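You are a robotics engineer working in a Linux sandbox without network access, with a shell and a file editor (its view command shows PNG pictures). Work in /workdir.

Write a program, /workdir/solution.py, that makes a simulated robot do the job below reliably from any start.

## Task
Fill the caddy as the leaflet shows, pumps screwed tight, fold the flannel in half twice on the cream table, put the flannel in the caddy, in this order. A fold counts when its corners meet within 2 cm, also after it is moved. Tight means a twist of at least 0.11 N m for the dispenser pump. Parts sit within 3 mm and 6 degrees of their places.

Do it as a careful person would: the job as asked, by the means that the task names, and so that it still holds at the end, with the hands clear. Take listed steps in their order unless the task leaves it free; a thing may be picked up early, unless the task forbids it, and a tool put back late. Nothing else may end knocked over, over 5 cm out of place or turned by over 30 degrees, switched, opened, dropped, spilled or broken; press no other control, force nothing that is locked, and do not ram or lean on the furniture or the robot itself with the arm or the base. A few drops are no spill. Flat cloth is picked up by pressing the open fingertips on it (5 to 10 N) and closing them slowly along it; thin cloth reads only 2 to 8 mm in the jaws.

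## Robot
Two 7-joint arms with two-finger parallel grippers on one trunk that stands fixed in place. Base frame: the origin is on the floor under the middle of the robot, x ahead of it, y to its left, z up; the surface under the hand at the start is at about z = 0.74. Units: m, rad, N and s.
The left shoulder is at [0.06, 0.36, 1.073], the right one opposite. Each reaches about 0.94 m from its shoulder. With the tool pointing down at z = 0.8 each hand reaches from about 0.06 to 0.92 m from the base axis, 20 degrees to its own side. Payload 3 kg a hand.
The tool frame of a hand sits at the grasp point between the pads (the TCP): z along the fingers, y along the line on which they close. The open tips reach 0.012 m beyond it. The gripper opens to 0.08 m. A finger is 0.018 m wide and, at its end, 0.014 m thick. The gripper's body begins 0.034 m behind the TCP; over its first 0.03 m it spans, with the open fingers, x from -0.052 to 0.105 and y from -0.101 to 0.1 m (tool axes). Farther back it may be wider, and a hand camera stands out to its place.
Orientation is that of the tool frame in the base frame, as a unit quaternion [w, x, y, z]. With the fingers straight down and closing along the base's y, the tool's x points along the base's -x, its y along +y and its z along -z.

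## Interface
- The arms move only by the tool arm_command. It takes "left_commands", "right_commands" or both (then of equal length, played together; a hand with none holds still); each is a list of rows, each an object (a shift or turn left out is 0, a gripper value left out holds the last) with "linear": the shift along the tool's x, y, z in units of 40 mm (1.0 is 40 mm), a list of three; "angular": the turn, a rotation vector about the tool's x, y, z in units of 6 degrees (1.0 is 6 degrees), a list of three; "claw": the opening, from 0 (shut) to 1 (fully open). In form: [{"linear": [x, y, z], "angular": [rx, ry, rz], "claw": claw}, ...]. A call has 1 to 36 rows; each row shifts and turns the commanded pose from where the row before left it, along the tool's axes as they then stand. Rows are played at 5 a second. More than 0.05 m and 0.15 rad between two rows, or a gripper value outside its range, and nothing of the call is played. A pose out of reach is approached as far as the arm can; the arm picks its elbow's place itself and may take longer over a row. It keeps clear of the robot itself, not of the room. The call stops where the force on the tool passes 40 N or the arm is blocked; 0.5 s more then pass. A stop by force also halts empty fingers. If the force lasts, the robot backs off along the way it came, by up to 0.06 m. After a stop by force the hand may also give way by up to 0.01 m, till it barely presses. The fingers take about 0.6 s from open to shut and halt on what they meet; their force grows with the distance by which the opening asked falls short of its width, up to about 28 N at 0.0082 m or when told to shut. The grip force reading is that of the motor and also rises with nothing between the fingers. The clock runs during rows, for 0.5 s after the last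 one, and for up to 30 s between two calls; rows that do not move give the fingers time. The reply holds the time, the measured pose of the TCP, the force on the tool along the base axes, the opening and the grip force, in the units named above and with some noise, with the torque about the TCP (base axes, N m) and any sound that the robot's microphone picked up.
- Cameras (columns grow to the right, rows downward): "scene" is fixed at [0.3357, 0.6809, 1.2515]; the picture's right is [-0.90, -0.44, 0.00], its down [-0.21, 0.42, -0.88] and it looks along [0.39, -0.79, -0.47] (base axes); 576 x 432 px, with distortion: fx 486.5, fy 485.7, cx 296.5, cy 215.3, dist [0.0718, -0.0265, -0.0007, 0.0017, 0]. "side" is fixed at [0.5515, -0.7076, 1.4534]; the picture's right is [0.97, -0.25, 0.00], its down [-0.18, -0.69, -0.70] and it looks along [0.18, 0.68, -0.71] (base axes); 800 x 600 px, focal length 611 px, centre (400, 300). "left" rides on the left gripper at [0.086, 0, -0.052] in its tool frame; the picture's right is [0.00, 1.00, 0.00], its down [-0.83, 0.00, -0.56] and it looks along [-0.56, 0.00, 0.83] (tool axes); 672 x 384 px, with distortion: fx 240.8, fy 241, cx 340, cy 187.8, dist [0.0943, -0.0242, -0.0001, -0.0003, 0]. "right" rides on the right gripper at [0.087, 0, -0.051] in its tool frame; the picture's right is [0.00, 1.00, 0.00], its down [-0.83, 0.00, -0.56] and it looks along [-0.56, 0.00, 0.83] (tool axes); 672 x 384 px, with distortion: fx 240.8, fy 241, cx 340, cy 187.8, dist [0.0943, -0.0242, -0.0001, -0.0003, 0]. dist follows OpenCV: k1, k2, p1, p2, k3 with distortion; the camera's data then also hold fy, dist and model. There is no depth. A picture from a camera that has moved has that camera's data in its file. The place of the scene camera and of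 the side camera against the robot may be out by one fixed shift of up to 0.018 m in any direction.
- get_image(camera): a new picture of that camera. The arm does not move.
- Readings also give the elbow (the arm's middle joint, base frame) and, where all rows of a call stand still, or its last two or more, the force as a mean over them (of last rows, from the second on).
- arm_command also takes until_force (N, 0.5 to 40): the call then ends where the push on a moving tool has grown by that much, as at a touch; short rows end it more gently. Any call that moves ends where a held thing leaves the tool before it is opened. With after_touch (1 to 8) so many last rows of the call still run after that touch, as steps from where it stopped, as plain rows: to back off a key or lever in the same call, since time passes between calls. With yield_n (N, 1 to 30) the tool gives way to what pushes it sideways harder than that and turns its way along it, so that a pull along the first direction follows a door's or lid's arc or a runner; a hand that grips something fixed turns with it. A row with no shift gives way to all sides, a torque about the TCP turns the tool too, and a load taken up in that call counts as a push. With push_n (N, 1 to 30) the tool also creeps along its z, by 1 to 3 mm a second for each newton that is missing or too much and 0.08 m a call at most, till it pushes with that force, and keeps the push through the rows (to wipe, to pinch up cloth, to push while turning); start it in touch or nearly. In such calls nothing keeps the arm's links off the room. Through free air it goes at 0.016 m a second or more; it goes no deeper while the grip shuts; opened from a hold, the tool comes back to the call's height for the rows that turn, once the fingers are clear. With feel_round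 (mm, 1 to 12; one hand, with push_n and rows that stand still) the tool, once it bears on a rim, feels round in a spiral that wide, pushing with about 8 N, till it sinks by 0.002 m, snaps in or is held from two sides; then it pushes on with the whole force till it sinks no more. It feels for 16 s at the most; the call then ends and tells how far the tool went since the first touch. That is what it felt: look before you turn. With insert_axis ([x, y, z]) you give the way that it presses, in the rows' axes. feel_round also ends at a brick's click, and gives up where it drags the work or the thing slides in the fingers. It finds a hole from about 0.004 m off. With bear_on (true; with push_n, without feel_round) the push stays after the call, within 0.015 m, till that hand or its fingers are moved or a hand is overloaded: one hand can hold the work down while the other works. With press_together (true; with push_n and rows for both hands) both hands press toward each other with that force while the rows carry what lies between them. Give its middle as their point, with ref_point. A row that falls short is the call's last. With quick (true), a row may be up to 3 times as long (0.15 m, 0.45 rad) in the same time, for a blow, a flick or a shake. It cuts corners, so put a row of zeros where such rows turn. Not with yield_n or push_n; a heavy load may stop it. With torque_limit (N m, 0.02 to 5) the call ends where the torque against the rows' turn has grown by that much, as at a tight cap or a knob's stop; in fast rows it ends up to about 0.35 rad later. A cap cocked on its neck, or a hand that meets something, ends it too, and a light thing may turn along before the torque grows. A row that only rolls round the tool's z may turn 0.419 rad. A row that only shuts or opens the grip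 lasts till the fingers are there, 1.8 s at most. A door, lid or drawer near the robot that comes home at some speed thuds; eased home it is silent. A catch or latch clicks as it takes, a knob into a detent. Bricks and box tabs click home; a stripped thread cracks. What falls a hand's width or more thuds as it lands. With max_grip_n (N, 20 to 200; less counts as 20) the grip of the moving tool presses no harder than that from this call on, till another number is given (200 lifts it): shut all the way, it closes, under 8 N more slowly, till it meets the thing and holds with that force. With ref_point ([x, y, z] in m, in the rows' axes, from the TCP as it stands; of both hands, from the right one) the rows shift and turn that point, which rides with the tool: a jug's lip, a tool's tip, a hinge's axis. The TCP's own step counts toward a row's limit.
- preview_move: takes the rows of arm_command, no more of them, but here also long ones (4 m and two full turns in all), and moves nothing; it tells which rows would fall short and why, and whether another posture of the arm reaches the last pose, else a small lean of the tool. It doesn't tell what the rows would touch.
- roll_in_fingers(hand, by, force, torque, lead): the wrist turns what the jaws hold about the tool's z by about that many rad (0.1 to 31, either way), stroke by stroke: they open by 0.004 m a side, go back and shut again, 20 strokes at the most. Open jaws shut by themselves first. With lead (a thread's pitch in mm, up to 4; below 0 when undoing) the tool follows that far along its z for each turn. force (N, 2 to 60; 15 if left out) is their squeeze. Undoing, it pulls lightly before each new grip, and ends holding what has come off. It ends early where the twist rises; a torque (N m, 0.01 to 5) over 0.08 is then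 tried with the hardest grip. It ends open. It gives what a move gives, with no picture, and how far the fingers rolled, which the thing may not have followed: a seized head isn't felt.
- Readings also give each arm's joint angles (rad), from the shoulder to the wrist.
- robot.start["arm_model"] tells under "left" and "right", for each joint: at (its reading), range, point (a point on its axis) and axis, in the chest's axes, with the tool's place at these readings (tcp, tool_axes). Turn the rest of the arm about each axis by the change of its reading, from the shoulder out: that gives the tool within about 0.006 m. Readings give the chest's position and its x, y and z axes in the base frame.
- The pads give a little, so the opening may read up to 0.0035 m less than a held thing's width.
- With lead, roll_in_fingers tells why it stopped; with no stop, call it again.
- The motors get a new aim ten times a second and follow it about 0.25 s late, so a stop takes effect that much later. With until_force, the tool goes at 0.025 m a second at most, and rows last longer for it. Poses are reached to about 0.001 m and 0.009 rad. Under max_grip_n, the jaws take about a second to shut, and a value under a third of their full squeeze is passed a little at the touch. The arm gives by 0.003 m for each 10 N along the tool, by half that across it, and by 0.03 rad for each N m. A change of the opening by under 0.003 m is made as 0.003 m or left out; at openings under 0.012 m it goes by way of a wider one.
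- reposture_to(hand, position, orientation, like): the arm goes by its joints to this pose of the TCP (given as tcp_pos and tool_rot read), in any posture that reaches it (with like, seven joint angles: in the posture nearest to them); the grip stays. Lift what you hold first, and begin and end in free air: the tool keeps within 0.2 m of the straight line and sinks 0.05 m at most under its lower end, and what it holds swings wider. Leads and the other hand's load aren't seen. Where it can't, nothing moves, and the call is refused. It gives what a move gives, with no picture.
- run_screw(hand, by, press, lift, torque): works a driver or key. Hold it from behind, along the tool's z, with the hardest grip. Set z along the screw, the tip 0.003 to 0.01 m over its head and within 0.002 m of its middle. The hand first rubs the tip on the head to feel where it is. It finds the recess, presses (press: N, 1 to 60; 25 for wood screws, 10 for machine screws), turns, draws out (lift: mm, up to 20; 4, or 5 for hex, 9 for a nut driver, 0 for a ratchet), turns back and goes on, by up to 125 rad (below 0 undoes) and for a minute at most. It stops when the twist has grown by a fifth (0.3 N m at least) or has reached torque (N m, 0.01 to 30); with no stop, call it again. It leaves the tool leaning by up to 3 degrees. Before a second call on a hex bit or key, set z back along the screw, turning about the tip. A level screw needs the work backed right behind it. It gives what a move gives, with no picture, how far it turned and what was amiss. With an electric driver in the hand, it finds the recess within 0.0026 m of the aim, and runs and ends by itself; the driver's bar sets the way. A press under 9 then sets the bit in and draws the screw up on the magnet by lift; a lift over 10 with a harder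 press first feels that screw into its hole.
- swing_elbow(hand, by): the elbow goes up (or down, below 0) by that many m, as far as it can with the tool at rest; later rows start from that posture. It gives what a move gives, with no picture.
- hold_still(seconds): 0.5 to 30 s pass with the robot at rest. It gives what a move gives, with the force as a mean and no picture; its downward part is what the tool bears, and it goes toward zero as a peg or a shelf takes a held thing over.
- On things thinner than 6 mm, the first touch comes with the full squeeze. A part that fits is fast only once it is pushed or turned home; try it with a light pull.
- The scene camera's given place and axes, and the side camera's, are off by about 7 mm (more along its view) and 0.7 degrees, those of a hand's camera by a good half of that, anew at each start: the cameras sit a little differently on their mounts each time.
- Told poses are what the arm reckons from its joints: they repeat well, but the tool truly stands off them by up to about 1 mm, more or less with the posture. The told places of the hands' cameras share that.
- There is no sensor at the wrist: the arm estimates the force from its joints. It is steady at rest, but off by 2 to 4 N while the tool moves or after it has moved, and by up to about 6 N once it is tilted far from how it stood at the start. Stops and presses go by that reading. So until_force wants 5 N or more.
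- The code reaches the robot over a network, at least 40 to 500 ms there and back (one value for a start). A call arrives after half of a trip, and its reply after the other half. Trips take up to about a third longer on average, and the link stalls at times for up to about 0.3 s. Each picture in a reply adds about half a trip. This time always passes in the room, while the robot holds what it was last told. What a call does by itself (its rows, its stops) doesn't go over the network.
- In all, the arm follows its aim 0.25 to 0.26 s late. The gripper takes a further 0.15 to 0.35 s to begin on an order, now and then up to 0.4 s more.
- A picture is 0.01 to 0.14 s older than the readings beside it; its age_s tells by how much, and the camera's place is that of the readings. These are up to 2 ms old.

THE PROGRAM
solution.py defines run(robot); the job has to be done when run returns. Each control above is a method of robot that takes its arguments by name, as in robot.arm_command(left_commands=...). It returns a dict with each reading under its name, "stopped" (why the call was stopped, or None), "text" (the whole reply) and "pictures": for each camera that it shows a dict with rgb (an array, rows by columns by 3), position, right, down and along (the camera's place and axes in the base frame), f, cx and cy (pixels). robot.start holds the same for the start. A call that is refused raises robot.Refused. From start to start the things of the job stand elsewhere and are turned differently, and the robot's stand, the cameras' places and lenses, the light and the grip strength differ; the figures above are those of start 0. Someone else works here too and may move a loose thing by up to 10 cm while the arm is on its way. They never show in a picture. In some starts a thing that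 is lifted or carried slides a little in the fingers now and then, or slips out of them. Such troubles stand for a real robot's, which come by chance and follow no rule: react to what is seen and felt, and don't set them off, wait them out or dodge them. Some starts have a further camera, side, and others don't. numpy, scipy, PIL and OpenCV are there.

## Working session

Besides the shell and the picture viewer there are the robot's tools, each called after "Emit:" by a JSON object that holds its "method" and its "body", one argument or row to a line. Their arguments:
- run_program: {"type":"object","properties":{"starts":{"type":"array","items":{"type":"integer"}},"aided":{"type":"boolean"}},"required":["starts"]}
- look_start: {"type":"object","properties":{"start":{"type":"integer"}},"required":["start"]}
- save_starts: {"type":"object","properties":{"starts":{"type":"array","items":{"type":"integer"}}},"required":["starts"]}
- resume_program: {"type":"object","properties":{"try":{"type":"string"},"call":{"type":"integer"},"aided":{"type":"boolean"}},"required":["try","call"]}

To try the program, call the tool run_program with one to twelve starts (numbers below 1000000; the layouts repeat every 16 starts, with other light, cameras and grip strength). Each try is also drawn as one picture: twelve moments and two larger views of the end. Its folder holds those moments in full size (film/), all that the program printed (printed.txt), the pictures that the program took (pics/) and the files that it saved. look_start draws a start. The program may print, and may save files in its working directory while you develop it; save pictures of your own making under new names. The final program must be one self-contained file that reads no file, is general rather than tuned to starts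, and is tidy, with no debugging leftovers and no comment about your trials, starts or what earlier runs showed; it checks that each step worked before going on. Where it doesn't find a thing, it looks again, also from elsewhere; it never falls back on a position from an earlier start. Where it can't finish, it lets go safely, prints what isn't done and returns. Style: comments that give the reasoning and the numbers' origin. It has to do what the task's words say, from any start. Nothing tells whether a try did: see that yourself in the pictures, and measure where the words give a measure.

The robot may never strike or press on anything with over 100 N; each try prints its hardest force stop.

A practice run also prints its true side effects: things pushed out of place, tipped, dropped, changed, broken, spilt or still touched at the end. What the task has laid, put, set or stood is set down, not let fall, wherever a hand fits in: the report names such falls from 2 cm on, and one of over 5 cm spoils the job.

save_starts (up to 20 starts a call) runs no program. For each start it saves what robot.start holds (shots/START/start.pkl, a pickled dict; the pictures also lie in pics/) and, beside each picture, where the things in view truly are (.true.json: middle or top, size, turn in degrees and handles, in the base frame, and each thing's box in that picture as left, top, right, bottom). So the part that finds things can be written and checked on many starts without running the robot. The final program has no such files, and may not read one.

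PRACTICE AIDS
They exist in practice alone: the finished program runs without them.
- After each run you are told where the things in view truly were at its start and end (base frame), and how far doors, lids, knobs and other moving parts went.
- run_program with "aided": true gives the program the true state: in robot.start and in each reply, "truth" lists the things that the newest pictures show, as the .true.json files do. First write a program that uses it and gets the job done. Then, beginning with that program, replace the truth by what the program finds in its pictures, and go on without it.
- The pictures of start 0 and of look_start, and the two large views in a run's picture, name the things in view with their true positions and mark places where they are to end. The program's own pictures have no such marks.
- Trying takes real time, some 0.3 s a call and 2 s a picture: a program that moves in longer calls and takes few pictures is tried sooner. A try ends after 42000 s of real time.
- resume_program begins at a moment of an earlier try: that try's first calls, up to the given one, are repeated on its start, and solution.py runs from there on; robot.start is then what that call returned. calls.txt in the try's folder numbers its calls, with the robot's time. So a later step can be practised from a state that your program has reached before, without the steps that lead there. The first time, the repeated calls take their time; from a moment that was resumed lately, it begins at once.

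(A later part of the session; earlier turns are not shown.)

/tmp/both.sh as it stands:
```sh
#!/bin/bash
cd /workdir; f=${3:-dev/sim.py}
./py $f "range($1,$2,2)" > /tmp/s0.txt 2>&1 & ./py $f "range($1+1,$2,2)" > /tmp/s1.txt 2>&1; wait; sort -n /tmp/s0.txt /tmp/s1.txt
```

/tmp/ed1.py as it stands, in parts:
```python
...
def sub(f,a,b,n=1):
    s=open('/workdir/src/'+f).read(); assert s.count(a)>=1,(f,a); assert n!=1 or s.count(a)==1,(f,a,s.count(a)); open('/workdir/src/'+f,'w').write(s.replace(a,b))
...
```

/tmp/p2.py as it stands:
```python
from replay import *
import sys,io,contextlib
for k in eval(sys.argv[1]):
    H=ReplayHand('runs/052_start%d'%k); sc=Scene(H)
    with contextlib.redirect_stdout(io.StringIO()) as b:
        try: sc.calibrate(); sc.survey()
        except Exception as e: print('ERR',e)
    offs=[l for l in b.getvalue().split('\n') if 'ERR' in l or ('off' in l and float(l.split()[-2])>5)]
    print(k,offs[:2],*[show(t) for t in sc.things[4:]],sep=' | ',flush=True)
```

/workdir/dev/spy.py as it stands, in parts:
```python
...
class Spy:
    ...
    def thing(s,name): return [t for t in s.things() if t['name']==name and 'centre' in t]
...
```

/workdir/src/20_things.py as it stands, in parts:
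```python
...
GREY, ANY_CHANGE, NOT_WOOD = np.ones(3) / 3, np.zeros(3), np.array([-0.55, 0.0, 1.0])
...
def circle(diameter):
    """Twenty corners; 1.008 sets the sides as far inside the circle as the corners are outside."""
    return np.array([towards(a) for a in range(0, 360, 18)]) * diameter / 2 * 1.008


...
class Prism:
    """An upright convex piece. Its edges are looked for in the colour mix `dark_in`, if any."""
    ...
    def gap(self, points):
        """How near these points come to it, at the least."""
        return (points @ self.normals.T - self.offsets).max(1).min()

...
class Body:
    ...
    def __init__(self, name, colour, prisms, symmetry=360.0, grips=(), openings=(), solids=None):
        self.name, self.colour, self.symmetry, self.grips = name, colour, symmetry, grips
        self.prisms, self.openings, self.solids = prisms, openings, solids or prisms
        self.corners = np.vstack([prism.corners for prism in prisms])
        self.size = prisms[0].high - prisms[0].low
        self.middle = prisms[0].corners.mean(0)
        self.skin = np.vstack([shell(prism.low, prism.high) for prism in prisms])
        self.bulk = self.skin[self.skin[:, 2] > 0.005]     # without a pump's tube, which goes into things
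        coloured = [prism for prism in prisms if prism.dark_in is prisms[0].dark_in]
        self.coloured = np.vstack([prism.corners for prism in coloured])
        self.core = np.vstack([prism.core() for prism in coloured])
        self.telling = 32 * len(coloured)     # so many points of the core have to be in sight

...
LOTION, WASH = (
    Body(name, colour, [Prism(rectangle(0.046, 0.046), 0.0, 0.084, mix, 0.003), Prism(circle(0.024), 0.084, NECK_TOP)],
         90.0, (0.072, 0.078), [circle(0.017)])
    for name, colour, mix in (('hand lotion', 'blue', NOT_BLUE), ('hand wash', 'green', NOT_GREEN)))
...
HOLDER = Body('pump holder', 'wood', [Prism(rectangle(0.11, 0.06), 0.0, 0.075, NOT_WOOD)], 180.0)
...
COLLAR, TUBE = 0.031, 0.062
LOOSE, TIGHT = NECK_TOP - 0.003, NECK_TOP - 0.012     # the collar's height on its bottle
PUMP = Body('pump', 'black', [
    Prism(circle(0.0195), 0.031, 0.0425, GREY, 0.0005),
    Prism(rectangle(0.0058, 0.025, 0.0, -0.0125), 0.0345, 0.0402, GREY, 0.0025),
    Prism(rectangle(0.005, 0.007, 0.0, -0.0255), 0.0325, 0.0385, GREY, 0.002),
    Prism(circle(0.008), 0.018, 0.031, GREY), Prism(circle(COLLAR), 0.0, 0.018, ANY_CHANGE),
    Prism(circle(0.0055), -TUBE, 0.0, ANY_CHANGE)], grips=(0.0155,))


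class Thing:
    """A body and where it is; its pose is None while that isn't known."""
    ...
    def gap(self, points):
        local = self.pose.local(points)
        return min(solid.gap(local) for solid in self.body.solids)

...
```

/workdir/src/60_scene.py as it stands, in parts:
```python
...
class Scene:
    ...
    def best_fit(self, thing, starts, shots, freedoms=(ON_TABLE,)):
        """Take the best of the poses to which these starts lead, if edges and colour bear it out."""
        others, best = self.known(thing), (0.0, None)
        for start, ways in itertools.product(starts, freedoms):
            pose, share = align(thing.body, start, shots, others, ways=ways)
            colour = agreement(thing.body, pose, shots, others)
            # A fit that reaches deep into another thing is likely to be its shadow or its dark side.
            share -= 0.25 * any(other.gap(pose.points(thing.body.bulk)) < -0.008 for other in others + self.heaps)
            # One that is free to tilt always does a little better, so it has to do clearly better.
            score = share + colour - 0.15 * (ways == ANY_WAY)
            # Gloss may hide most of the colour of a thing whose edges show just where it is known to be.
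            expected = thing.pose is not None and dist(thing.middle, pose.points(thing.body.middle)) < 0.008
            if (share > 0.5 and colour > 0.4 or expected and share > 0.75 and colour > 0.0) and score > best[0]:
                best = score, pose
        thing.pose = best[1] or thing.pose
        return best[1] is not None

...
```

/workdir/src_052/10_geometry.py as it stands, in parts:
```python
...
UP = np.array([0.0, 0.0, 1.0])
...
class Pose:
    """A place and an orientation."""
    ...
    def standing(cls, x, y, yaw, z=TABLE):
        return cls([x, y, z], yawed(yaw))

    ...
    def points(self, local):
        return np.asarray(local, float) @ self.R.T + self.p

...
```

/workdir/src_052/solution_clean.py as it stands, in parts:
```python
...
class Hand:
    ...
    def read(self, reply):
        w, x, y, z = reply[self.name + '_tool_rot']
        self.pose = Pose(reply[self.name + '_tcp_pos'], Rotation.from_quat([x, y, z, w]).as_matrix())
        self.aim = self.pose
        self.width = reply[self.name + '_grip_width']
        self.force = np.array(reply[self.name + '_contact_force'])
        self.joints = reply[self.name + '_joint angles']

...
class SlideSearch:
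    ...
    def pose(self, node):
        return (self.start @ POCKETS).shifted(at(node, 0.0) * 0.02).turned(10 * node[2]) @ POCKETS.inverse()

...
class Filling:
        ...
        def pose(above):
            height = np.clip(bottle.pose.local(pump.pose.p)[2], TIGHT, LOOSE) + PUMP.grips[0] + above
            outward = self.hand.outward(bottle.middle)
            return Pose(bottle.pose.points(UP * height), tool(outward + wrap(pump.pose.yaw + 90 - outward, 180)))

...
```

```bash
cd /workdir; cat src/80_flannel.py src/85_stowing.py
```

```text
# ---------------------------------------------------------------------------------------------
# Folding the flannel
# ---------------------------------------------------------------------------------------------
# How an edge of 1 or 2 layers is pinched: the opening; the outer finger's gap from the edge; how
# much higher the inner fingertip stands, which is the cloth's pressed thickness.
PINCHES = {1: (0.05, 0.009, 0.0035), 2: (0.058, 0.009, 0.0065)}
HELD = 0.0015           # each layer keeps the shut jaws at least so far apart
# Fingertips that sink about 5 mm into a pile catch its top layer alone. These heights over the table feel for
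# it, from four layers down to one.
TOP_LAYER = np.linspace(0.0195, 0.0015, 5)
FINGER = 0.014          # a fingertip's thickness
LINE = 0.135            # the y about which the flannel is spread: both arms reach far enough there
# In the second fold the upper layer becomes the inner one, whose way round the bend is shorter by pi
# times the layers' spacing. It is laid with a wave that takes up about that length, else its corner
# would stick out by more than 2 cm.
SLACK = 0.0245
ABREAST = 0.222         # the two hands can't come nearer to each other than this
# The outline after 0, 1 and 2 folds: its short side (from, to) and its long side (from, to). The
# upper bounds are passed where the corners lie more than about 2 cm apart.
SHAPES = [(0.265, 0.3, 0.265, 0.3), (0.125, 0.153, 0.27, 0.303), (0.12, 0.153, 0.13, 0.164)]
# Laying it in the tray shifts the layers, from the lowest up, by about this (away from the robot, to the left).
SETTLING = np.array([(0, 0), (5, -4), (7, -3), (4, -1)]) / 1000
# The corners have to meet within 20 mm, before and after that, and are seen to about 2 mm. With a wider
# gap than this the flannel is shaken out and folded anew, so many times at the most.
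GAP, FOLDINGS = 0.018, 5


def jaw(xy, z, inward, side, lean=0.0, slant=0.0):
    """The pose for an edge: closing along the heading `inward`, the camera to that side of it (1: left).
    The fingers `lean` inward and `slant` along the edge, the way the camera looks."""
    return Pose(at(xy, z), tool(inward - 90 * side, lean, inward) @ rotation([0.0, -math.radians(slant), 0.0]))


def folds_in(outline):
    """How many folds the outline shows, or None if it isn't a neat rectangle."""
    short, long = outline.sides
    for folds, (a, b, c, d) in enumerate(SHAPES):
        if a < short < b and c < long < d and outline.area > 0.84 * short * long:
            return folds
    return None


def near_hem(outline):
    """The left and right corner of a hem that lies free toward the robot, or None."""
    found = []
    for (i, _, _), (j, _, _) in itertools.permutations(outline.tips(), 2):
        left, right = outline.points[i], outline.points[j]
        inward = wrap(heading(left - right) - 90)
        # Between two corners that don't share a hem, the outline strays far from the straight line.
        if (0.225 < dist(left, right) < 0.295 and abs(inward) < 40 and outline.bow(i, j) < 0.06
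                and max(left[0], right[0]) < 0.75 and (outline.middle - left) @ towards(inward) > 0):
            found.append((outline.bow(i, j) + 0.3 * abs(dist(left, right) - SIDE), (left, right)))
    return min(found, key=lambda hem: hem[0], default=(0, None))[1]


def wedge(outline):
    """Of a flannel that trails to the left from a tip: a spot on its top flap near that flap's end, and
    the tip. None if it lies otherwise."""
    tip = outline.points[outline.farthest(-90)]
    along, inward = unit(outline.middle - tip), heading(outline.middle - tip) - 90
    cut = (outline.points[np.abs((outline.points - tip) @ along - 0.23) < 0.004] - tip) @ towards(inward)
    if abs(wrap(inward)) > 35 or tip[0] > 0.75 or len(cut) < 2:
        return None
    return tip + along * 0.23 + towards(inward) * min((cut.min() + cut.max()) / 2, cut.min() + 0.075), tip


class Folding:
    """The flannel is spread and folded by both hands, watched by the left one's camera."""

    def __init__(self, arms, scene):
        self.arms, self.scene = arms, scene
        self.left, self.right = arms.hands
        self.sides = {self.left: 1, self.right: -1}
        self.last_y = 0.27      # where to look for it first: it lies to the left of the caddy
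        self.folds = 0
        self.holders = []       # the hands that have shut on it
        self.steps = []         # what has been tried on it
        self.passed = False     # whether its corners, as they lie, have been judged

    def overview(self):
        """The flannel's whole outline from above."""
        left, right = self.left, self.right
        for xy in ((0.66, self.last_y), (0.6, self.last_y), (0.63, 0.15), (0.63, 0.4), (0.63, -0.1)):
            self.arms.insist(self.arms.move({left: [left.overhead(left.pose), Pose(at(xy, 1.02), tool())],
                                             right: [right.overhead(right.pose), REST['right']]}, opening=WIDE, settle=1))
            left.untwist()
            right.untwist()
            with contextlib.suppress(Trouble):
                outline = Outline(left.look(), LAYER * 2 ** self.folds)
                if outline.seen.mean() > 0.97:
                    self.last_y = outline.middle[1]
                    return outline
        raise Trouble('the flannel was not found')

    def keep_clear(self, outline):
        """Note where the flannel lies, so that the caddy isn't slid into it, and take the left hand away."""
        polygon = cv2.boxPoints(cv2.minAreaRect(outline.points.astype(np.float32))).astype(float)
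        self.scene.heaps = [Thing(Body('flannel', 'pink', [Prism(polygon, 0.0, 0.04)]), Pose.standing(0, 0, 0))]
        self.left.travel(REST['left'])

    def carry(self, stages, layers=1, **options):
        """Move the hands that hold the flannel from stage to stage; they must still hold it then."""
        arrived = self.arms.move({hand: [stage[hand] for stage in stages] for hand in stages[0]}, **options)
        if any(hand.width < HELD * layers for hand in stages[0]):
            raise Trouble('the flannel is not between the fingers')
        self.arms.insist(arrived or not self.arms.stopped)

    def pinch(self, spots, layers):
        """Take the flannel by its edge. spots: {hand: (point on the edge, heading inward, side)}.

        The inner fingertip presses on the cloth and stays put, so that the cloth doesn't shift. The
        outer one slides along the table and shoves the edge up against it. The hand leans so that
        both tips bear at once; aiming 3 to 6 mm too deep gives the 5 to 10 N a tip that this takes.
        """
        opening, gap, step = PINCHES[layers]
        sink, shut = 0.002 + 0.001 * layers, 0.0045 * layers

        def stance(point, inward, side, width, slant):
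            lean = min(math.degrees(math.asin(step / (width + FINGER))), 20)
            cos, sin = towards(lean)
            return jaw(point + towards(inward) * (opening - gap - cos * width / 2 - TIP * sin),
                       TABLE + sin * (width / 2 + FINGER) + TIP * cos - sink + slant * 1e-4, inward, side, lean, slant)

        widths = np.linspace(opening, shut, 1 + math.ceil((opening - shut) / 0.006))
        for slant in range(0, 25, 2):
            paths = {hand: [stance(*spot, width, slant) for width in widths] for hand, spot in spots.items()}
            if all(hand.stretch(pose) < 0.695 for hand, path in paths.items() for pose in path):
                break
        for hand, path in paths.items():
            self.check_room(hand, path[0], opening)
        self.arms.insist(self.arms.move({hand: [path[0].shifted(UP * 0.05), path[0].shifted(UP * 0.012)]
                                         for hand, path in paths.items()}, opening=opening, settle=1))
        self.arms.insist(self.arms.move({hand: path[:1] for hand, path in paths.items()},
                                        speed=0.04, settle=1, pressing=True))
        self.holders += spots
        # The fingers start a row later than the arm, so the first row only lifts a hair.
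        paths = {hand: [path[0].shifted(UP * 0.0002)] + path[1:] for hand, path in paths.items()}
        if self.arms.play(paths, [*widths[1:], 0.0], pressing=True):
            self.arms.play({hand: [hand.aim] * 2 for hand in spots}, [None] * 2, pressing=True)
        else:
            self.arms.grip(list(spots), 0.0)
        self.carry([{hand: hand.aim.shifted(UP * 0.025) for hand in spots}], layers, speed=0.08)

    def check_room(self, hand, pose, opening):
        points = pose.points(gripper(opening))
        if hand.stretch(pose) > 0.7 or any(thing.gap(points) < LEAST_ROOM for thing in self.scene.known()):
            raise Trouble('the flannel lies where the hand cannot take it')

    def let_go(self, inward, opening, share=1.0):
        """Open so that the finger on the `inward` side stays put, or by that share, and doesn't drag the cloth."""
        steps = np.array([1, 2, 3, 4, 4, 4]) / 4
        self.arms.play({hand: [hand.aim.shifted(at(-towards(angle) * share * opening / 2 * k, 0.0012 * k)) for k in steps]
                        for hand, angle in inward.items()}, [*(0.006 + opening * steps[:4]), None, None])
        self.holders = []

    def open_up(self, opening):
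        self.arms.grip(self.holders, opening)
        self.holders = []

    def put_down(self):
        """After a trouble: lay down what a hand still holds, over the table, and let go."""
        holders, self.holders = [hand for hand in self.holders if hand.width > HELD], []
        if holders and min(hand.pose.p[2] for hand in holders) > TABLE + 0.08:
            hand = holders[0]
            other, side = next(other for other in self.sides if other is not hand), self.sides[hand]
            other.grip(WIDE)
            other.move(other.overhead(other.pose), REST[other.name])
            hand.move(hand.leaning(at(hand.pose.xy, 1.1), 0), hand.leaning([0.7, LINE + side * 0.15, 1.1], 0),
                      hand.leaning([0.66, LINE - side * 0.1, TABLE + 0.03], 90 * side), speed=0.15)
            holders, self.folds = [hand], 0
        for hand in holders:
            hand.move(hand.pose.raised_to(TABLE + 0.032), speed=0.1)
            hand.grip(0.05)

    def tip_grips(self, outline, inset):
        """The tips that the left hand reaches: their angle, their place, and the pose that has the
        fingertips on the table, `inset` from the tip and closing across it."""
        grips = []
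        for k, angle, inward in outline.tips():
            tip, yaw = outline.points[k], heading(outline.middle - outline.points[k]) + 6
            poses = [Pose(at(tip + towards(inward) * inset, TABLE + TIP + slant * 1e-4), tool(yaw + turn, slant, yaw))
                     for slant in range(0, 31, 5) for turn in (0, 180)]
            grips += [(angle, tip, pose) for pose in poses if self.left.reaches(pose)][:1]
        if not grips:
            raise Trouble('no corner of the flannel is within reach')
        return grips

    def take_tip(self, tip, pose, heights):
        """Nip a tip after a close look, since one that stands up is misplaced from afar."""
        self.left.travel(pose.raised_to(TABLE + 0.09), 0.04)
        seen = min(Outline(self.left.look(), LAYER * 2 ** self.folds).points, key=lambda point: dist(point, tip))
        if dist(seen, tip) > 0.03:
            raise Trouble('the flannel is not where it was')
        self.nip(pose.shifted(at(seen - tip, 0.0)), heights)

    def nip(self, pose, heights):
        """Press the left hand's open fingertips on the flannel and close them slowly along it, at one
        height after the other, till they hold some of it."""
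        hand = self.left
        self.check_room(hand, pose, 0.04)
        for height in heights:
            hand.move(pose.shifted(UP * (height + 0.024)), opening=0.04, settle=2)
            # One layer takes up to 8 N at the lowest height; on a thicker spot the hand stops higher.
            hand.move(pose.shifted(UP * height), speed=0.04, settle=1, pressing=True, until_force=13)
            pressed, self.holders = hand.aim, [hand]
            # Rows that move a hair keep their 0.2 s, so the fingers close along the cloth in 1.2 s or more.
            if not self.arms.play({hand: [pressed.shifted(UP * 0.0003 * (k % 2)) for k in range(8)]},
                                  [*np.linspace(0.04, 0.0, 7)[1:], None, None], pressing=True):
                hand.grip(0.0)
            hand.move(pressed.shifted(UP * 0.012), speed=0.08, settle=1)
            if hand.width > HELD:
                return
        raise Trouble('the flannel is not between the fingers')

    def drag_out(self, outline):
        """Take a heap by its sharpest near corner and drag that along the table's edge, past the
        middle. The cloth trails out behind it, with a hem toward the robot."""
        hand = self.left
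        _, tip, pose = min(self.tip_grips(outline, 0.023), key=lambda grip: grip[0] + 400 * grip[1][0])
        self.take_tip(tip, pose, TOP_LAYER[-1:])
        way = ((max(tip[0] - 0.022, 0.645), tip[1] - 0.005, -30), (0.645, LINE + 0.195, 30),
               (0.645, LINE + 0.09, 80), (0.66, LINE - 0.11, 100))
        self.last_y = LINE
        self.carry([{hand: hand.leaning([x, y, TABLE + 0.025], yaw)} for x, y, yaw in way], speed=0.15)
        self.open_up(0.06)

    def lay_anew(self, outline):
        """Let the flannel hang by a tip off the table's edge, so that its folds fall out, and draw it over
        the edge and round to the right. By a corner it comes to lie as a triangle, a hem toward the robot."""
        hand = self.left
        if self.folds:
            # The loose corners are on the near right.
            _, tip, pose = min(self.tip_grips(outline, 0.04), key=lambda grip: grip[1].sum())
        else:
            # What hangs lowest is always a corner and ends on the left; the other tips get their turns too.
            grips = sorted(self.tip_grips(outline, 0.03), key=lambda grip: -grip[1][1])
            _, tip, pose = grips[max(self.steps.count(self.lay_anew) - 2, 0) % len(grips)]
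        self.take_tip(tip, pose, TOP_LAYER[0 if self.folds == 2 else 2:])
        self.folds, self.last_y = 0, LINE + 0.05
        # The side corners hang on the tip's side of the fingers; that is to face right as they come over
        # the edge. Leaning back keeps the wrist away from the shoulder.
        yaw = heading(-hand.pose.R[:, 0])
        flip = 180 * (towards(yaw) @ (outline.middle - tip) < 0)
        lifted = hand.leaning(at(hand.pose.xy, 1.0), yaw)
        way = [Pose([x, LINE + 0.285, z], tool(90 - flip, lean, 180))
               for x, z, lean in ((0.64, 1.08, 0), (0.5, 1.02, 30), (0.5, 0.9, 25), (0.62, 0.8, 0))]
        way += [hand.leaning([x, LINE + y, TABLE + 0.03], turn - flip)
                for x, y, turn in ((0.76, 0.225, 60), (0.79, 0.085, 50), (0.69, -0.115, 45))]
        self.carry([{hand: pose} for pose in [lifted, *hand.route(lifted, way[0]), way[1]]], speed=0.15, settle=2)
< truncated lines 250-280 >
...xy = np.array([x, LINE if y is None else y]) + towards(inward + 90) * side * max(half, ABREAST / 2)
            pose = jaw(xy, z, inward, side, lean)
            poses[hand] = pose if hand.stretch(pose) < 0.695 else hand.leaning(pose.p, inward - 90 * side, least=lean)
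        return poses

    def hang(self, half):
        """Let the flannel hang free just off the table's edge, where its creases fall out. Drawn
        forward from there, it comes over the edge flat."""
        self.last_y = LINE
        self.carry([{hand: hand.pose.raised_to(TABLE + 0.13) for hand in self.sides}, self.abreast(half, 0.63, 1.04),
                    self.abreast(half, 0.52, 1.04), self.abreast(half, 0.52, 0.97)], speed=0.15, settle=2)

    def lay_flat(self, half):
        self.hang(half)
        self.carry([self.abreast(half, 0.62, 0.93), self.abreast(half, 0.8, 0.8, 25), self.abreast(half, 0.84, 0.785, 30)],
                   speed=0.13)
        self.open_up(0.05)

    def spread(self, outline):
        """Lay the flannel out flat, held by its near hem."""
        self.lay_flat(self.take_hem(*near_hem(outline)) + 0.003)

    def open_out(self, outline):
        """Lay a wedge out flat, held by its tip and by its top flap, which ends in the next corner."""
        flap, tip = wedge(outline)
        inward = heading(flap - tip) - 90
        self.hover(flap, tip)
        close = Outline(self.right.look())
        tip = close.points[close.farthest(inward - 90, near=tip)]
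        # The slant keeps the wrists apart.
        self.nip(jaw(flap, TABLE + TIP + 0.001, inward, 1, slant=10), TOP_LAYER[1:])
        self.pinch({self.right: (tip + towards(inward + 90) * 0.015 - towards(inward) * 0.012, inward, -1)}, 1)
        self.lay_flat(ABREAST / 2)

    def first_fold(self, outline):
        """Lay the flannel out from its hem till the other hem lies on the table, then bring the held
        one back onto that. The last 6 cm go by two looks at the lower corners."""
        half = self.take_hem(outline.corner(135)[0], outline.corner(-135)[0], SLACK) + 0.0015
        self.hang(half)
        self.carry([self.abreast(half, 0.62, 0.93), self.abreast(half, 0.812, 0.84, 20), self.abreast(half, 0.715, 0.8)],
                   speed=0.12, settle=1)
        for short, z in ((0.018, 0.778), (0.0, 0.775)):
            left, right = (lower_corner(hand.look(), -90 * side) for hand, side in self.sides.items())
            inward = heading(left - right) - 90
            if abs(dist(left, right) - SIDE) > 0.03 or abs(wrap(inward)) > 20:
                raise Trouble('the lower hem does not lie flat')
            # Once let go, the pinched hem falls 30 mm in front of the TCP; it is to jut out by 2 mm, against the
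            # SETTLING. The slack is given at the left end, which is folded next. That shift skews the flap by
            # 6.7 degrees, so the hands turn against it.
            x, y = (left + right) / 2 + towards(inward) * (0.028 + short) - towards(inward + 90) * (SLACK / 2 + 0.001)
            self.carry([self.abreast(half - SLACK / 2, x, z, 0, y, inward - 6.7)], speed=0.07, settle=1)
        self.let_go({hand: inward for hand in self.sides}, 0.045)
        self.folds = 1

    def second_fold(self, outline):
        """Take the left end by both layers, about midway, and lay it on the right end."""
        hand = self.left
        left, right = (outline.points[outline.farthest(angle)] for angle in (135, -135))
        inward = heading(right - left)
        ahead, back, depth = towards(inward + 90), -towards(inward), 0.06
        self.arms.insist(hand.move(jaw(left + ahead * depth - back * 0.02, TABLE + 0.11, inward, -1), opening=0.05, settle=1))
        close = Outline(hand.look(), 2 * LAYER)
        corner = close.points[close.farthest(inward - 135)]
        if dist(corner, left) > 0.035:
            raise Trouble('the flannel is not where it was')
        self.pinch({hand: (close.edge_point(corner, ahead, depth, back), inward, -1)}, 2)

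        def over(xy, z):
            return {hand: jaw(xy + ahead * depth, z, inward, -1)}

        middle = (corner + right) / 2
        self.carry([over(middle + back * 0.045, 0.835), over(middle - back * 0.005, 0.84),
                    over(right + back * 0.062, 0.797)], speed=0.1, settle=1)
        # The pull has shifted the right end. The pinched one falls 38 mm beyond the TCP once let go.
        with contextlib.suppress(Trouble):
            right = upper_corner(hand.look(), inward - 20, right)
        self.carry([over(right + back * 0.038 - ahead * 0.002, 0.785)], speed=0.06, settle=1)
        self.let_go({hand: inward + 180}, 0.055, 0.7)
        hand.move(hand.pose.shifted(at(-back * 0.02, 0.05)), speed=0.08)
        self.folds = 2

    def corner_gap(self, outline):
        """How far apart the four loose corners lie or will lie, by two level looks from beyond the table's edge."""
        hand, inward, planes = self.right, wrap(outline.yaw, 90), []
        corner = outline.points[outline.farthest(inward - 135)]
        for go, yaw in ((hand.travel, inward - 18), (functools.partial(hand.move, settle=1), inward - 50)):
            pose = viewpoint(at(corner, TABLE + 0.013), yaw, 88, 0.16)
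            points = pose.points(gripper(WIDE))
            go(pose.shifted(UP * max(0.0, TABLE + 0.006 - points[points[:, 0] > FRONT - 0.015, 2].min(initial=1.0))))
            planes.append(layer_ends(hand.look(), corner, hand.cream))
        hand.travel(REST['right'])
        hand.untwist()
        corners = np.array([crossing(lines) for lines in zip(*planes)]) @ yawed(inward)[:2, :2]
        return max(dist(a, b) for four in (corners, corners + SETTLING) for a, b in itertools.combinations(four, 2))

    def corners_meet(self, outline):
        """Whether to go on with the flannel as it is folded. If the level looks fail, the outline has to do."""
        if not self.passed:
            self.keep_clear(outline)
            self.passed = True
            gap = self.corner_gap(outline)
            if gap > GAP:
                self.passed = self.steps.count(self.second_fold) >= FOLDINGS
                print(f"{'Not done' if self.passed else 'Folding anew'}: the flannel's corners lie {gap * 1000:.0f} mm apart.")
        return self.passed

    def next_step(self, outline):
        """The step that suits the flannel as it lies. Where one has not helped twice running, it would
        not help again, and the flannel is laid anew. Only the first heap is worth a drag."""
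        (left, left_fault), (right, right_fault) = outline.corner(135), outline.corner(-135)
        if self.folds:
            step = self.second_fold if self.folds == folds_in(outline) == 1 else self.lay_anew
        elif max(left_fault, right_fault) < 0.005 and 0.265 < dist(left, right) < 0.295 and outline.area > 0.055:
            step = self.first_fold
        elif self.steps[-1:] == [self.lay_anew] and wedge(outline):
            step = self.open_out
        elif near_hem(outline):
            step = self.spread
        else:
            step = self.lay_anew if self.steps else self.drag_out
        return self.lay_anew if self.steps[-2:] == [step] * 2 else step

    def fold(self):
        """Take the flannel, step by step as it is seen to lie, to two folds. Returns its outline then."""
        for _ in range(12):
            outline = self.overview()
            if outline.area > 0.05:     # too large to be folded
                self.folds = 0
            if self.folds == folds_in(outline) == 2 and self.corners_meet(outline):
                self.keep_clear(outline)
                return outline
            self.steps.append(self.next_step(outline))
            self.passed = False
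            self.steps[-1](outline)
        raise Trouble('the flannel does not come to lie neatly')

# ---------------------------------------------------------------------------------------------
# Laying the folded flannel in the tray. A pinch from above would shift its four layers against each
# other. So it is slid part way over the table's edge and clamped by its faces, near the loose corners.
# ---------------------------------------------------------------------------------------------
BRINK = FRONT - 0.004   # the x to which the fingertips go
OVERHANG = 0.034        # so much of the flannel is between the fingers then
CARRY_AT = 0.05         # the grip's distance from the loose corners
CARRY_Y = 0.05          # where along the table's edge that is done: both arms reach it, clear of the caddy
HALF = 0.071            # half the folded flannel's side
LOOSE_GRIP, LET_GO = 0.028, 0.036     # openings: the four layers are 0.024 thick


def clamping(xy, z, inward, lean):
    """The right hand's pose for the flannel's edge, given by the point between its fingertips."""
    pose = jaw(xy, z, inward, -1, lean)
    return pose.shifted(-pose.R[:, 2] * TIP)


def near_edge(outline, inward):
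    """The point of the folded flannel's near edge by which it is carried."""
    corner = outline.points[outline.farthest(inward - 135)]
    return outline.edge_point(corner, towards(inward + 90), CARRY_AT, -towards(inward))


class Stowing:
    """The left hand slides the flannel and the right one carries it."""

    def __init__(self, folding):
        self.folding, self.arms, self.scene = folding, folding.arms, folding.scene
        self.left, self.right = self.arms.hands

    def slide_to_brink(self, outline):
        """Fingertips that sink 7 mm into the stack press with some 4 N, and it follows them as a whole."""
        hand, inward = self.left, wrap(outline.yaw, 90)
        press = Pose([0.08, HALF - CARRY_AT, TABLE + TIP + 0.015], tool(-90))
        start = Pose.standing(*near_edge(outline, inward), inward, 0.0) @ press
        end = press.shifted([BRINK - OVERHANG, CARRY_Y, 0.0])
        self.folding.check_room(hand, start, 0.04)
        hand.travel(start.shifted(UP * 0.025), 0.04)
        self.arms.insist(hand.move(start, speed=0.04, settle=2, pressing=True)
                         and hand.move(end, speed=0.05, turn=2, settle=1, pressing=True))
        hand.move(end.shifted(UP * 0.03), speed=0.1)
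        hand.travel(REST['left'])

    def clamp(self, lean):
        """Come in level round the overhang, close loosely on it, and tip up to `lean` before shutting.
        Till then the layers are free to slide, and they slide back alike when let go at that lean."""
        hand = self.right
        hand.travel(jaw([BRINK - OVERHANG, CARRY_Y], TABLE + 0.12, 0, -1))
        x, y = near_edge(Outline(hand.look(), 4 * LAYER), 0)
        if abs(BRINK - x - OVERHANG) > 0.008 or abs(y - CARRY_Y) > 0.03:
            raise Trouble("the flannel does not jut out over the table's edge as it should")
        clear = [jaw([0.48, y], 0.86, 0, -1, 10), jaw([0.47, y], 0.75, 0, -1, 90)]
        # The overhang droops, so the lower finger comes in 4 cm under the table's top and scoops it up.
        scoop = [clamping([BRINK, y], z, 0, 90) for z in np.linspace(TABLE - 0.002, TABLE + 0.012, 6)]
        arrived = (hand.move(*clear) and hand.move(scoop[0], speed=0.1, settle=1)
                   and self.arms.play({hand: scoop[1:]}, np.linspace(WIDE, LOOSE_GRIP, 6)[1:])
                   and hand.move(clamping([BRINK + 0.003, y], TABLE + 0.016, 0, lean), turn=6))
        if arrived:
            hand.grip(0.0)
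        if not arrived or hand.width < 4 * HELD:
            self.back_off()
            hand.move(clear[0])
            raise Trouble("the flannel's edge could not be taken")
        self.folding.holders = [hand]

    def carry(self, poses, **options):
        self.folding.carry([{self.right: pose} for pose in poses], 4, **options)

    def back_off(self):
        """Open a little and draw the fingers lengthwise off the edge, which then falls flat."""
        hand, self.folding.holders = self.right, []
        hand.grip(LET_GO)
        hand.move(hand.pose.shifted(hand.pose.R[:, 2] * -0.05), speed=0.05)

    def laying(self, middle, inward, lean):
        """Poses that touch the hanging flannel down on its far side and draw it back till it lies flat
        round `middle`. On the way it settles 8 mm to the right. They lean more where they must to reach."""
        edge = middle - towards(inward) * HALF - towards(inward + 90) * (HALF - CARRY_AT - 0.008)
        return [next(filter(self.right.reaches, (clamping(edge + towards(inward) * ahead, TABLE + FLOOR + above, inward, more)
                                                 for more in range(lean, 50, 2))), None)
                for ahead, above in ((0.135, 0.2), (0.135, 0.14), (0.13, 0.112), (0.062, 0.068), (0.036, 0.032))]

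    def way_into_tray(self):
        """The lean, and the laying, that keep the hand off the pumps and their holder. The tray has 2 cm
        to spare on each side; half of that may be used. Under 20 degrees the lowest layer is held ever shorter."""
        caddy, ways = self.scene.caddy.pose, []
        for lean, x, y, turn in itertools.product(range(20, -1, -4), (0, -0.008), (0, 0.008), (0, -6, 6)):
            way = self.laying(caddy.points([TRAY_X + x, y, 0.0])[:2], caddy.yaw + 90 + turn, lean)
            if all(way):
                poses = [*along(way[0], way[1:] + [way[-1].shifted(way[-1].R[:, 2] * -0.05)])]
                room = min(self.scene.room(pose.points(gripper(LET_GO))) for pose in poses)
                ways.append((3000 * max(0.008 - room, 0) - lean + 200 * (y - x) + abs(turn) / 3, room, lean, way))
        _, room, lean, way = min(ways, key=lambda way: way[0], default=(0, 0, 0, None))
        if room <= 0:
            raise Trouble('the hand has no room over the tray')
        return lean, way

    def stow(self):
        hand, outline = self.right, self.folding.fold()
        self.scene.relocate(self.scene.caddy)
        if self.scene.caddy.under(at(outline.middle, TABLE)):     # an interrupted attempt has left it there
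            return
        self.slide_to_brink(outline)
        lean, way = self.way_into_tray()
        self.clamp(lean)
        # The hand follows the flannel's far side as it lifts, so that this isn't dragged over the edge.
        self.carry([jaw([x, hand.pose.p[1]], z, 0, -1, lean * share)
                    for x, z, share in ((0.565, 0.8, 0.8), (0.61, 0.87, 0.3), (0.63, 0.93, 0.0))], speed=0.1)
        # At 1.04 m its lower edge passes over the pumps.
        over = hand.leaning(at(way[0].xy, 1.04), heading(-way[0].R[:, 0]))
        self.carry([hand.pose.raised_to(1.04), over, *way[:2]], speed=0.15, settle=2)
        self.carry(way[2:], speed=0.07, settle=1)
        self.back_off()

    def check_in_tray(self):
        caddy = self.scene.caddy.pose
        outline = Outline(self.scene.view(caddy.points([TRAY_X, 0.0, 0.0])[:2], 0), FLOOR + 4 * LAYER)
        if dist(outline.middle, caddy.points([TRAY_X, 0.0, 0.0])[:2]) > 0.035 or outline.sides[1] > 0.19:
            raise Trouble('the flannel does not lie neatly in the tray')
```

```bash
cd /workdir; ls -lt /tmp/*.py /tmp/*.txt | head -12; python3 dev/lint.py | grep -v "unused local"; /tmp/both.sh 0 16 | cut -c1-220
```

```text
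-rw-r--r-- 1 agent agent    908 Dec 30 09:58 /tmp/s0.txt
-rw-r--r-- 1 agent agent    908 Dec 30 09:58 /tmp/s1.txt
-rw-r--r-- 1 agent agent    506 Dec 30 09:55 /tmp/p1.py
-rw-r--r-- 1 agent agent    451 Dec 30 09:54 /tmp/p2.py
-rw-r--r-- 1 agent agent    554 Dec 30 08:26 /tmp/e1.py
-rw-r--r-- 1 agent agent    689 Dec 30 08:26 /tmp/v25.py
-rw-r--r-- 1 agent agent   1423 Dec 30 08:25 /tmp/v24.py
-rw-r--r-- 1 agent agent    762 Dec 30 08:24 /tmp/v23.py
-rw-r--r-- 1 agent agent   1196 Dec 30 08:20 /tmp/v22.py
-rw-r--r-- 1 agent agent   1069 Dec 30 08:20 /tmp/t22.py
-rw-r--r-- 1 agent agent    612 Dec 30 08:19 /tmp/v21.py
-rw-r--r-- 1 agent agent    472 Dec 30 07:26 /tmp/mk51.py
twice []
unused []
lines 2293 longest 127
0 SLIDE(-36,17,40) soap 9/64 wash 0/-14 tion 0/-90 pump 0/2 STRADDLE pump 0/8 STRADDLE SLIDE(13,-37,-29) ROOM -0.179 near -0.191 tray 0.744 off -23,-20,10 low 3.4 [] t146 cpu8
1 soap 0/-101 wash 0/-5 tion 10/-73 SLIDE(-15,53,-10) SLIDE(-109,-2,-29) pump 0/23 STRADDLE pump 0/29 STRADDLE SLIDE(89,-17,29) SLIDE(15,-33,10) ROOM -0.171 near -0.234 tray 0.773 off -20,0,0 low 3.5 [] t171 cpu9
2 SLIDE(-30,-45,30) soap 0/-8 wash 0/-106 tion 10/2 SLIDE(-73,0,-19) pump 0/16 STRADDLE pump 0/22 STRADDLE SLIDE(96,-1,10) ROOM -0.175 SLIDE(7,46,-20) near -0.112 tray 0.765 off 0,0,0 low 3.5 [] t172 cpu22
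3 soap 19/74 wash 0/48 SLIDE(0,80,0) SLIDE(-159,0,0) tion 0/-19 pump 0/6 STRADDLE pump 0/11 STRADDLE SLIDE(99,-140,0) ROOM -0.173 SLIDE(40,40,0) near -0.133 tray 0.756 off -19,-19,0 low 3.5 [] t177 cpu15
4 SLIDE(-46,-75,20) soap 19/-9 wash 0/-6 tion 0/-18 SLIDE(-20,39,0) pump 0/-11 STRADDLE pump 0/-5 STRADDLE SLIDE(0,59,0) SLIDE(46,-4,-19) ROOM -0.210 near -0.210 tray 0.770 off -20,19,0 low 3.4 [] t169 cpu14
5 soap 9/-110 wash 0/-18 SLIDE(-136,80,-9) tion 0/-80 pump 0/2 STRADDLE pump 0/7 STRADDLE SLIDE(156,-140,10) ROOM -0.171 SLIDE(-16,40,-9) near -0.126 tray 0.762 off 3,-19,-9 low 3.5 [] t175 cpu13
6 soap 19/-87 wash 0/6 SLIDE(-143,96,10) tion 0/0 pump 0/2 STRADDLE pump 0/7 STRADDLE SLIDE(76,-140,10) SLIDE(63,0,-9) ROOM -0.176 SLIDE(3,23,-9) near -0.144 tray 0.760 off 0,-19,0 low 3.4 [] t175 cpu16
7 soap 19/-88 wash 0/-13 SLIDE(-140,80,0) tion 0/-96 pump 0/26 STRADDLE pump 0/2 STRADDLE SLIDE(120,60,0) SLIDE(0,-199,0) ROOM -0.168 SLIDE(0,40,0) near -0.128 tray 0.744 off -19,-19,0 low 3.4 [] t177 cpu14
8 soap 19/-111 wash 0/57 SLIDE(-23,236,9) SLIDE(-163,-20,10) tion 0/-21 pump 0/8 STRADDLE pump 0/13 STRADDLE SLIDE(63,-179,-10) SLIDE(103,-16,-9) ROOM -0.174 near -0.174 tray 0.765 off -20,20,0 low 3.4 [] t189 cpu17
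9 soap 0/52 wash 0/-94 SLIDE(-69,134,20) tion 0/-71 pump 0/0 STRADDLE pump 0/6 STRADDLE SLIDE(49,-134,-19) ROOM -0.214 near -0.249 tray 0.767 off -20,0,0 low 3.4 [] t150 cpu8
10 soap 9/-53 wash 0/-8 SLIDE(-99,20,0) tion 0/-74 pump 0/21 STRADDLE pump 0/27 STRADDLE SLIDE(96,-120,9) ROOM -0.175 SLIDE(0,80,0) near -0.102 tray 0.742 off -3,-20,10 low 3.5 [] t168 cpu14
11 SLIDE(-50,-86,30) soap 0/37 wash 0/6 tion 9/31 SLIDE(-23,43,10) pump 0/6 STRADDLE pump 0/12 STRADDLE SLIDE(23,-23,-10) SLIDE(26,61,-20) ROOM -0.169 near -0.169 tray 0.762 off -23,-4,10 low 3.4 [] t165 cpu20
12 SLIDE(-34,-89,40) soap 0/61 wash 0/-89 tion 9/11 SLIDE(-109,62,-29) pump 0/25 STRADDLE pump 0/1 STRADDLE SLIDE(133,-24,20) ROOM -0.166 SLIDE(-8,31,-29) near -0.117 tray 0.753 off -19,-20,0 low 3.4 [] t175 cpu26
13 soap 0/77 wash 0/-15 SLIDE(-16,179,-10) SLIDE(-71,-48,30) tion 0/-72 pump 0/21 STRADDLE pump 0/-3 STRADDLE SLIDE(64,-126,-10) ROOM -0.177 near -0.219 tray 0.756 off -23,3,10 low 3.4 [] t163 cpu12
14 SLIDE(-53,-1,40) soap 0/-74 wash 0/-3 tion 9/53 pump 0/0 STRADDLE pump 0/5 STRADDLE SLIDE(50,-3,-30) ROOM -0.242 near -0.242 tray 0.768 off -3,-4,10 low 3.0 [] t153 cpu14
15 SLIDE(-23,-99,10) soap 29/-43 wash 0/-4 SLIDE(-16,259,-10) SLIDE(-139,0,0) tion 0/-103 pump 0/18 STRADDLE pump 0/23 STRADDLE SLIDE(160,40,0) SLIDE(0,-200,0) ROOM -0.191 near -0.191 tray 0.766 off -20,0,0 low 3.4 [] t1
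```

```bash
cd /workdir; python3 - <<'E'
exec(open('/tmp/ed1.py').read())
sub('60_scene.py',"""            # A fit that reaches deep into another thing is likely to be its shadow or its dark side.
            share -= 0.25 * any(other.gap(pose.points(thing.body.bulk)) < -0.008 for other in others + self.heaps)
            # One that is free to tilt always does a little better, so it has to do clearly better.
""","""            # A black pump that reaches deep into another thing is likely to be only its shadow or its dark side.
            if thing.body is PUMP and any(other.gap(pose.points(PUMP_TOP)) < -0.008 for other in others + self.heaps):
                share -= 0.25
            # A fit that is free to tilt always does a little better, so it has to do clearly better.
""")
sub('20_things.py',"""        self.bulk = self.skin[self.skin[:, 2] > 0.005]     # without a pump's tube, which goes into things
""","")
sub('20_things.py',"""    Prism(circle(0.0055), -TUBE, 0.0, ANY_CHANGE)], grips=(0.0155,))
""","""    Prism(circle(0.0055), -TUBE, 0.0, ANY_CHANGE)], grips=(0.0155,))
PUMP_TOP = PUMP.skin[PUMP.skin[:, 2] > 0.005]         # all that stays outside a bottle or the holder
""")
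E
cat src/[0-9]*.py > solution.py; diff src_052/solution_clean.py solution.py; python3 dev/lint.py | grep -v "unused local"; /tmp/both.sh 1000 1012 /tmp/p2.py | cut -d'|' -f1,2,4,5
cat > /tmp/p3.py <<'E'
# the rule on its own: the two misfits, and true pumps in holder and on bottles
from off import *
def clash(pose,others): return min(o.gap(pose.points(PUMP_TOP)) for o in others)
b=Thing(LOTION,Pose.standing(0.674,-0.277,76)); h=Thing(HOLDER,Pose.standing(0.662,-0.48,90))
for z in (TIGHT,LOOSE): print('on bottle',clash(Pose(b.pose.points(UP*z),np.eye(3)),[b]))
print('in holder',clash(h.pose@Pose.standing(0.03,0,0,0.075),[h]))
E
./py /tmp/p3.py; grep -n "def standing" -A3 src/10_geometry.py; mkdir -p src_053; cp src/*.py src_053/; cp solution.py src_053/solution_clean.py; md5sum solution.py
```

```text
264a265
> HOLE_X = 0.03     # the holder has a hole for a pump so far to either side of its middle
275a277
> PUMP_TOP = PUMP.skin[PUMP.skin[:, 2] > 0.005]         # all that stays outside a bottle or the holder
1013a1016,1018
>             # A black pump that reaches deep into another thing is likely to be only its shadow or its dark side.
>             if thing.body is PUMP and any(other.gap(pose.points(PUMP_TOP)) < -0.008 for other in others + self.heaps):
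>                 share -= 0.25
1031a1037,1040
>         if body is PUMP and self.holder.pose is not None:
>             # A black pump's blob may run into the shadows behind it, so the holder's holes are tried anyway.
>             starts += [self.holder.pose @ Pose.standing(x, 0.0, yaw, HOLDER.size[2])
>                        for x in (-HOLE_X, HOLE_X) for yaw in (0, 180)]
1103c1112
<         """Find all the parts: first along the table's near edge, then each one that is missing."""
---
>         """Find all the parts: first those that stand along the table's near edge, then each missing one."""
1107,1108c1116,1117
<                 if thing.pose is None and self.spot(thing, shots) and dist(thing.middle[:2], xy) > 0.14:
<                     thing.pose = None
---
>                 if thing.pose is None and self.spot(thing, shots):
>                     thing.pose = thing.pose if thing.upright and dist(thing.middle[:2], xy) < 0.14 else None
1585a1595
>         self.doubts.update(self.scene.loose())
twice []
unused []
lines 2294 longest 127
1000 | [] | pump [0.662, -0.45, 0.852] yaw -89 tilt 0 | pump [0.662, -0.511, 0.852] yaw -90 tilt 0
1001 | [] | pump [0.636, -0.363, 0.852] yaw -89 tilt 0 | pump [0.636, -0.423, 0.852] yaw -89 tilt 0
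1002 | [] | pump [0.631, -0.407, 0.852] yaw -103 tilt 0 | pump [0.618, -0.464, 0.852] yaw -103 tilt 0
1003 | [] | pump [0.655, -0.498, 0.852] yaw -89 tilt 0 | pump [0.655, -0.438, 0.852] yaw -90 tilt 0
1004 | [] | pump [0.721, -0.523, 0.852] yaw -56 tilt 0 | pump [0.696, -0.468, 0.852] yaw -61 tilt 0
1005 | [] | pump [0.661, -0.45, 0.852] yaw -69 tilt 0 | pump [0.642, -0.392, 0.852] yaw -71 tilt 0
1006 | [] | pump [0.606, -0.441, 0.852] yaw -92 tilt 0 | pump [0.61, -0.382, 0.852] yaw -94 tilt 0
1007 | [] | pump [0.67, -0.439, 0.852] yaw -71 tilt 0 | pump [0.653, -0.381, 0.852] yaw -73 tilt 0
1008 | [] | pump [0.648, -0.446, 0.852] yaw -90 tilt 0 | pump [0.648, -0.386, 0.852] yaw -93 tilt 0
1009 | [] | pump [0.638, -0.404, 0.852] yaw -102 tilt 0 | pump [0.625, -0.462, 0.852] yaw -100 tilt 0
1010 | [] | pump [0.642, -0.501, 0.852] yaw -112 tilt 0 | pump [0.663, -0.445, 0.852] yaw -114 tilt 0
1011 | [] | pump [0.649, -0.506, 0.852] yaw -122 tilt 0 | pump [0.681, -0.454, 0.852] yaw -126 tilt 0
on bottle 0.004448024815388545
on bottle 0.005999999999999978
in holder 0.008999999999999966
71:    def standing(cls, x, y, yaw, z=TABLE):
72-        return cls([x, y, z], yawed(yaw))
73-
74-    def __matmul__(self, other):
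a7856afbdbc96fe8f702e145bd17ac24  solution.py
```

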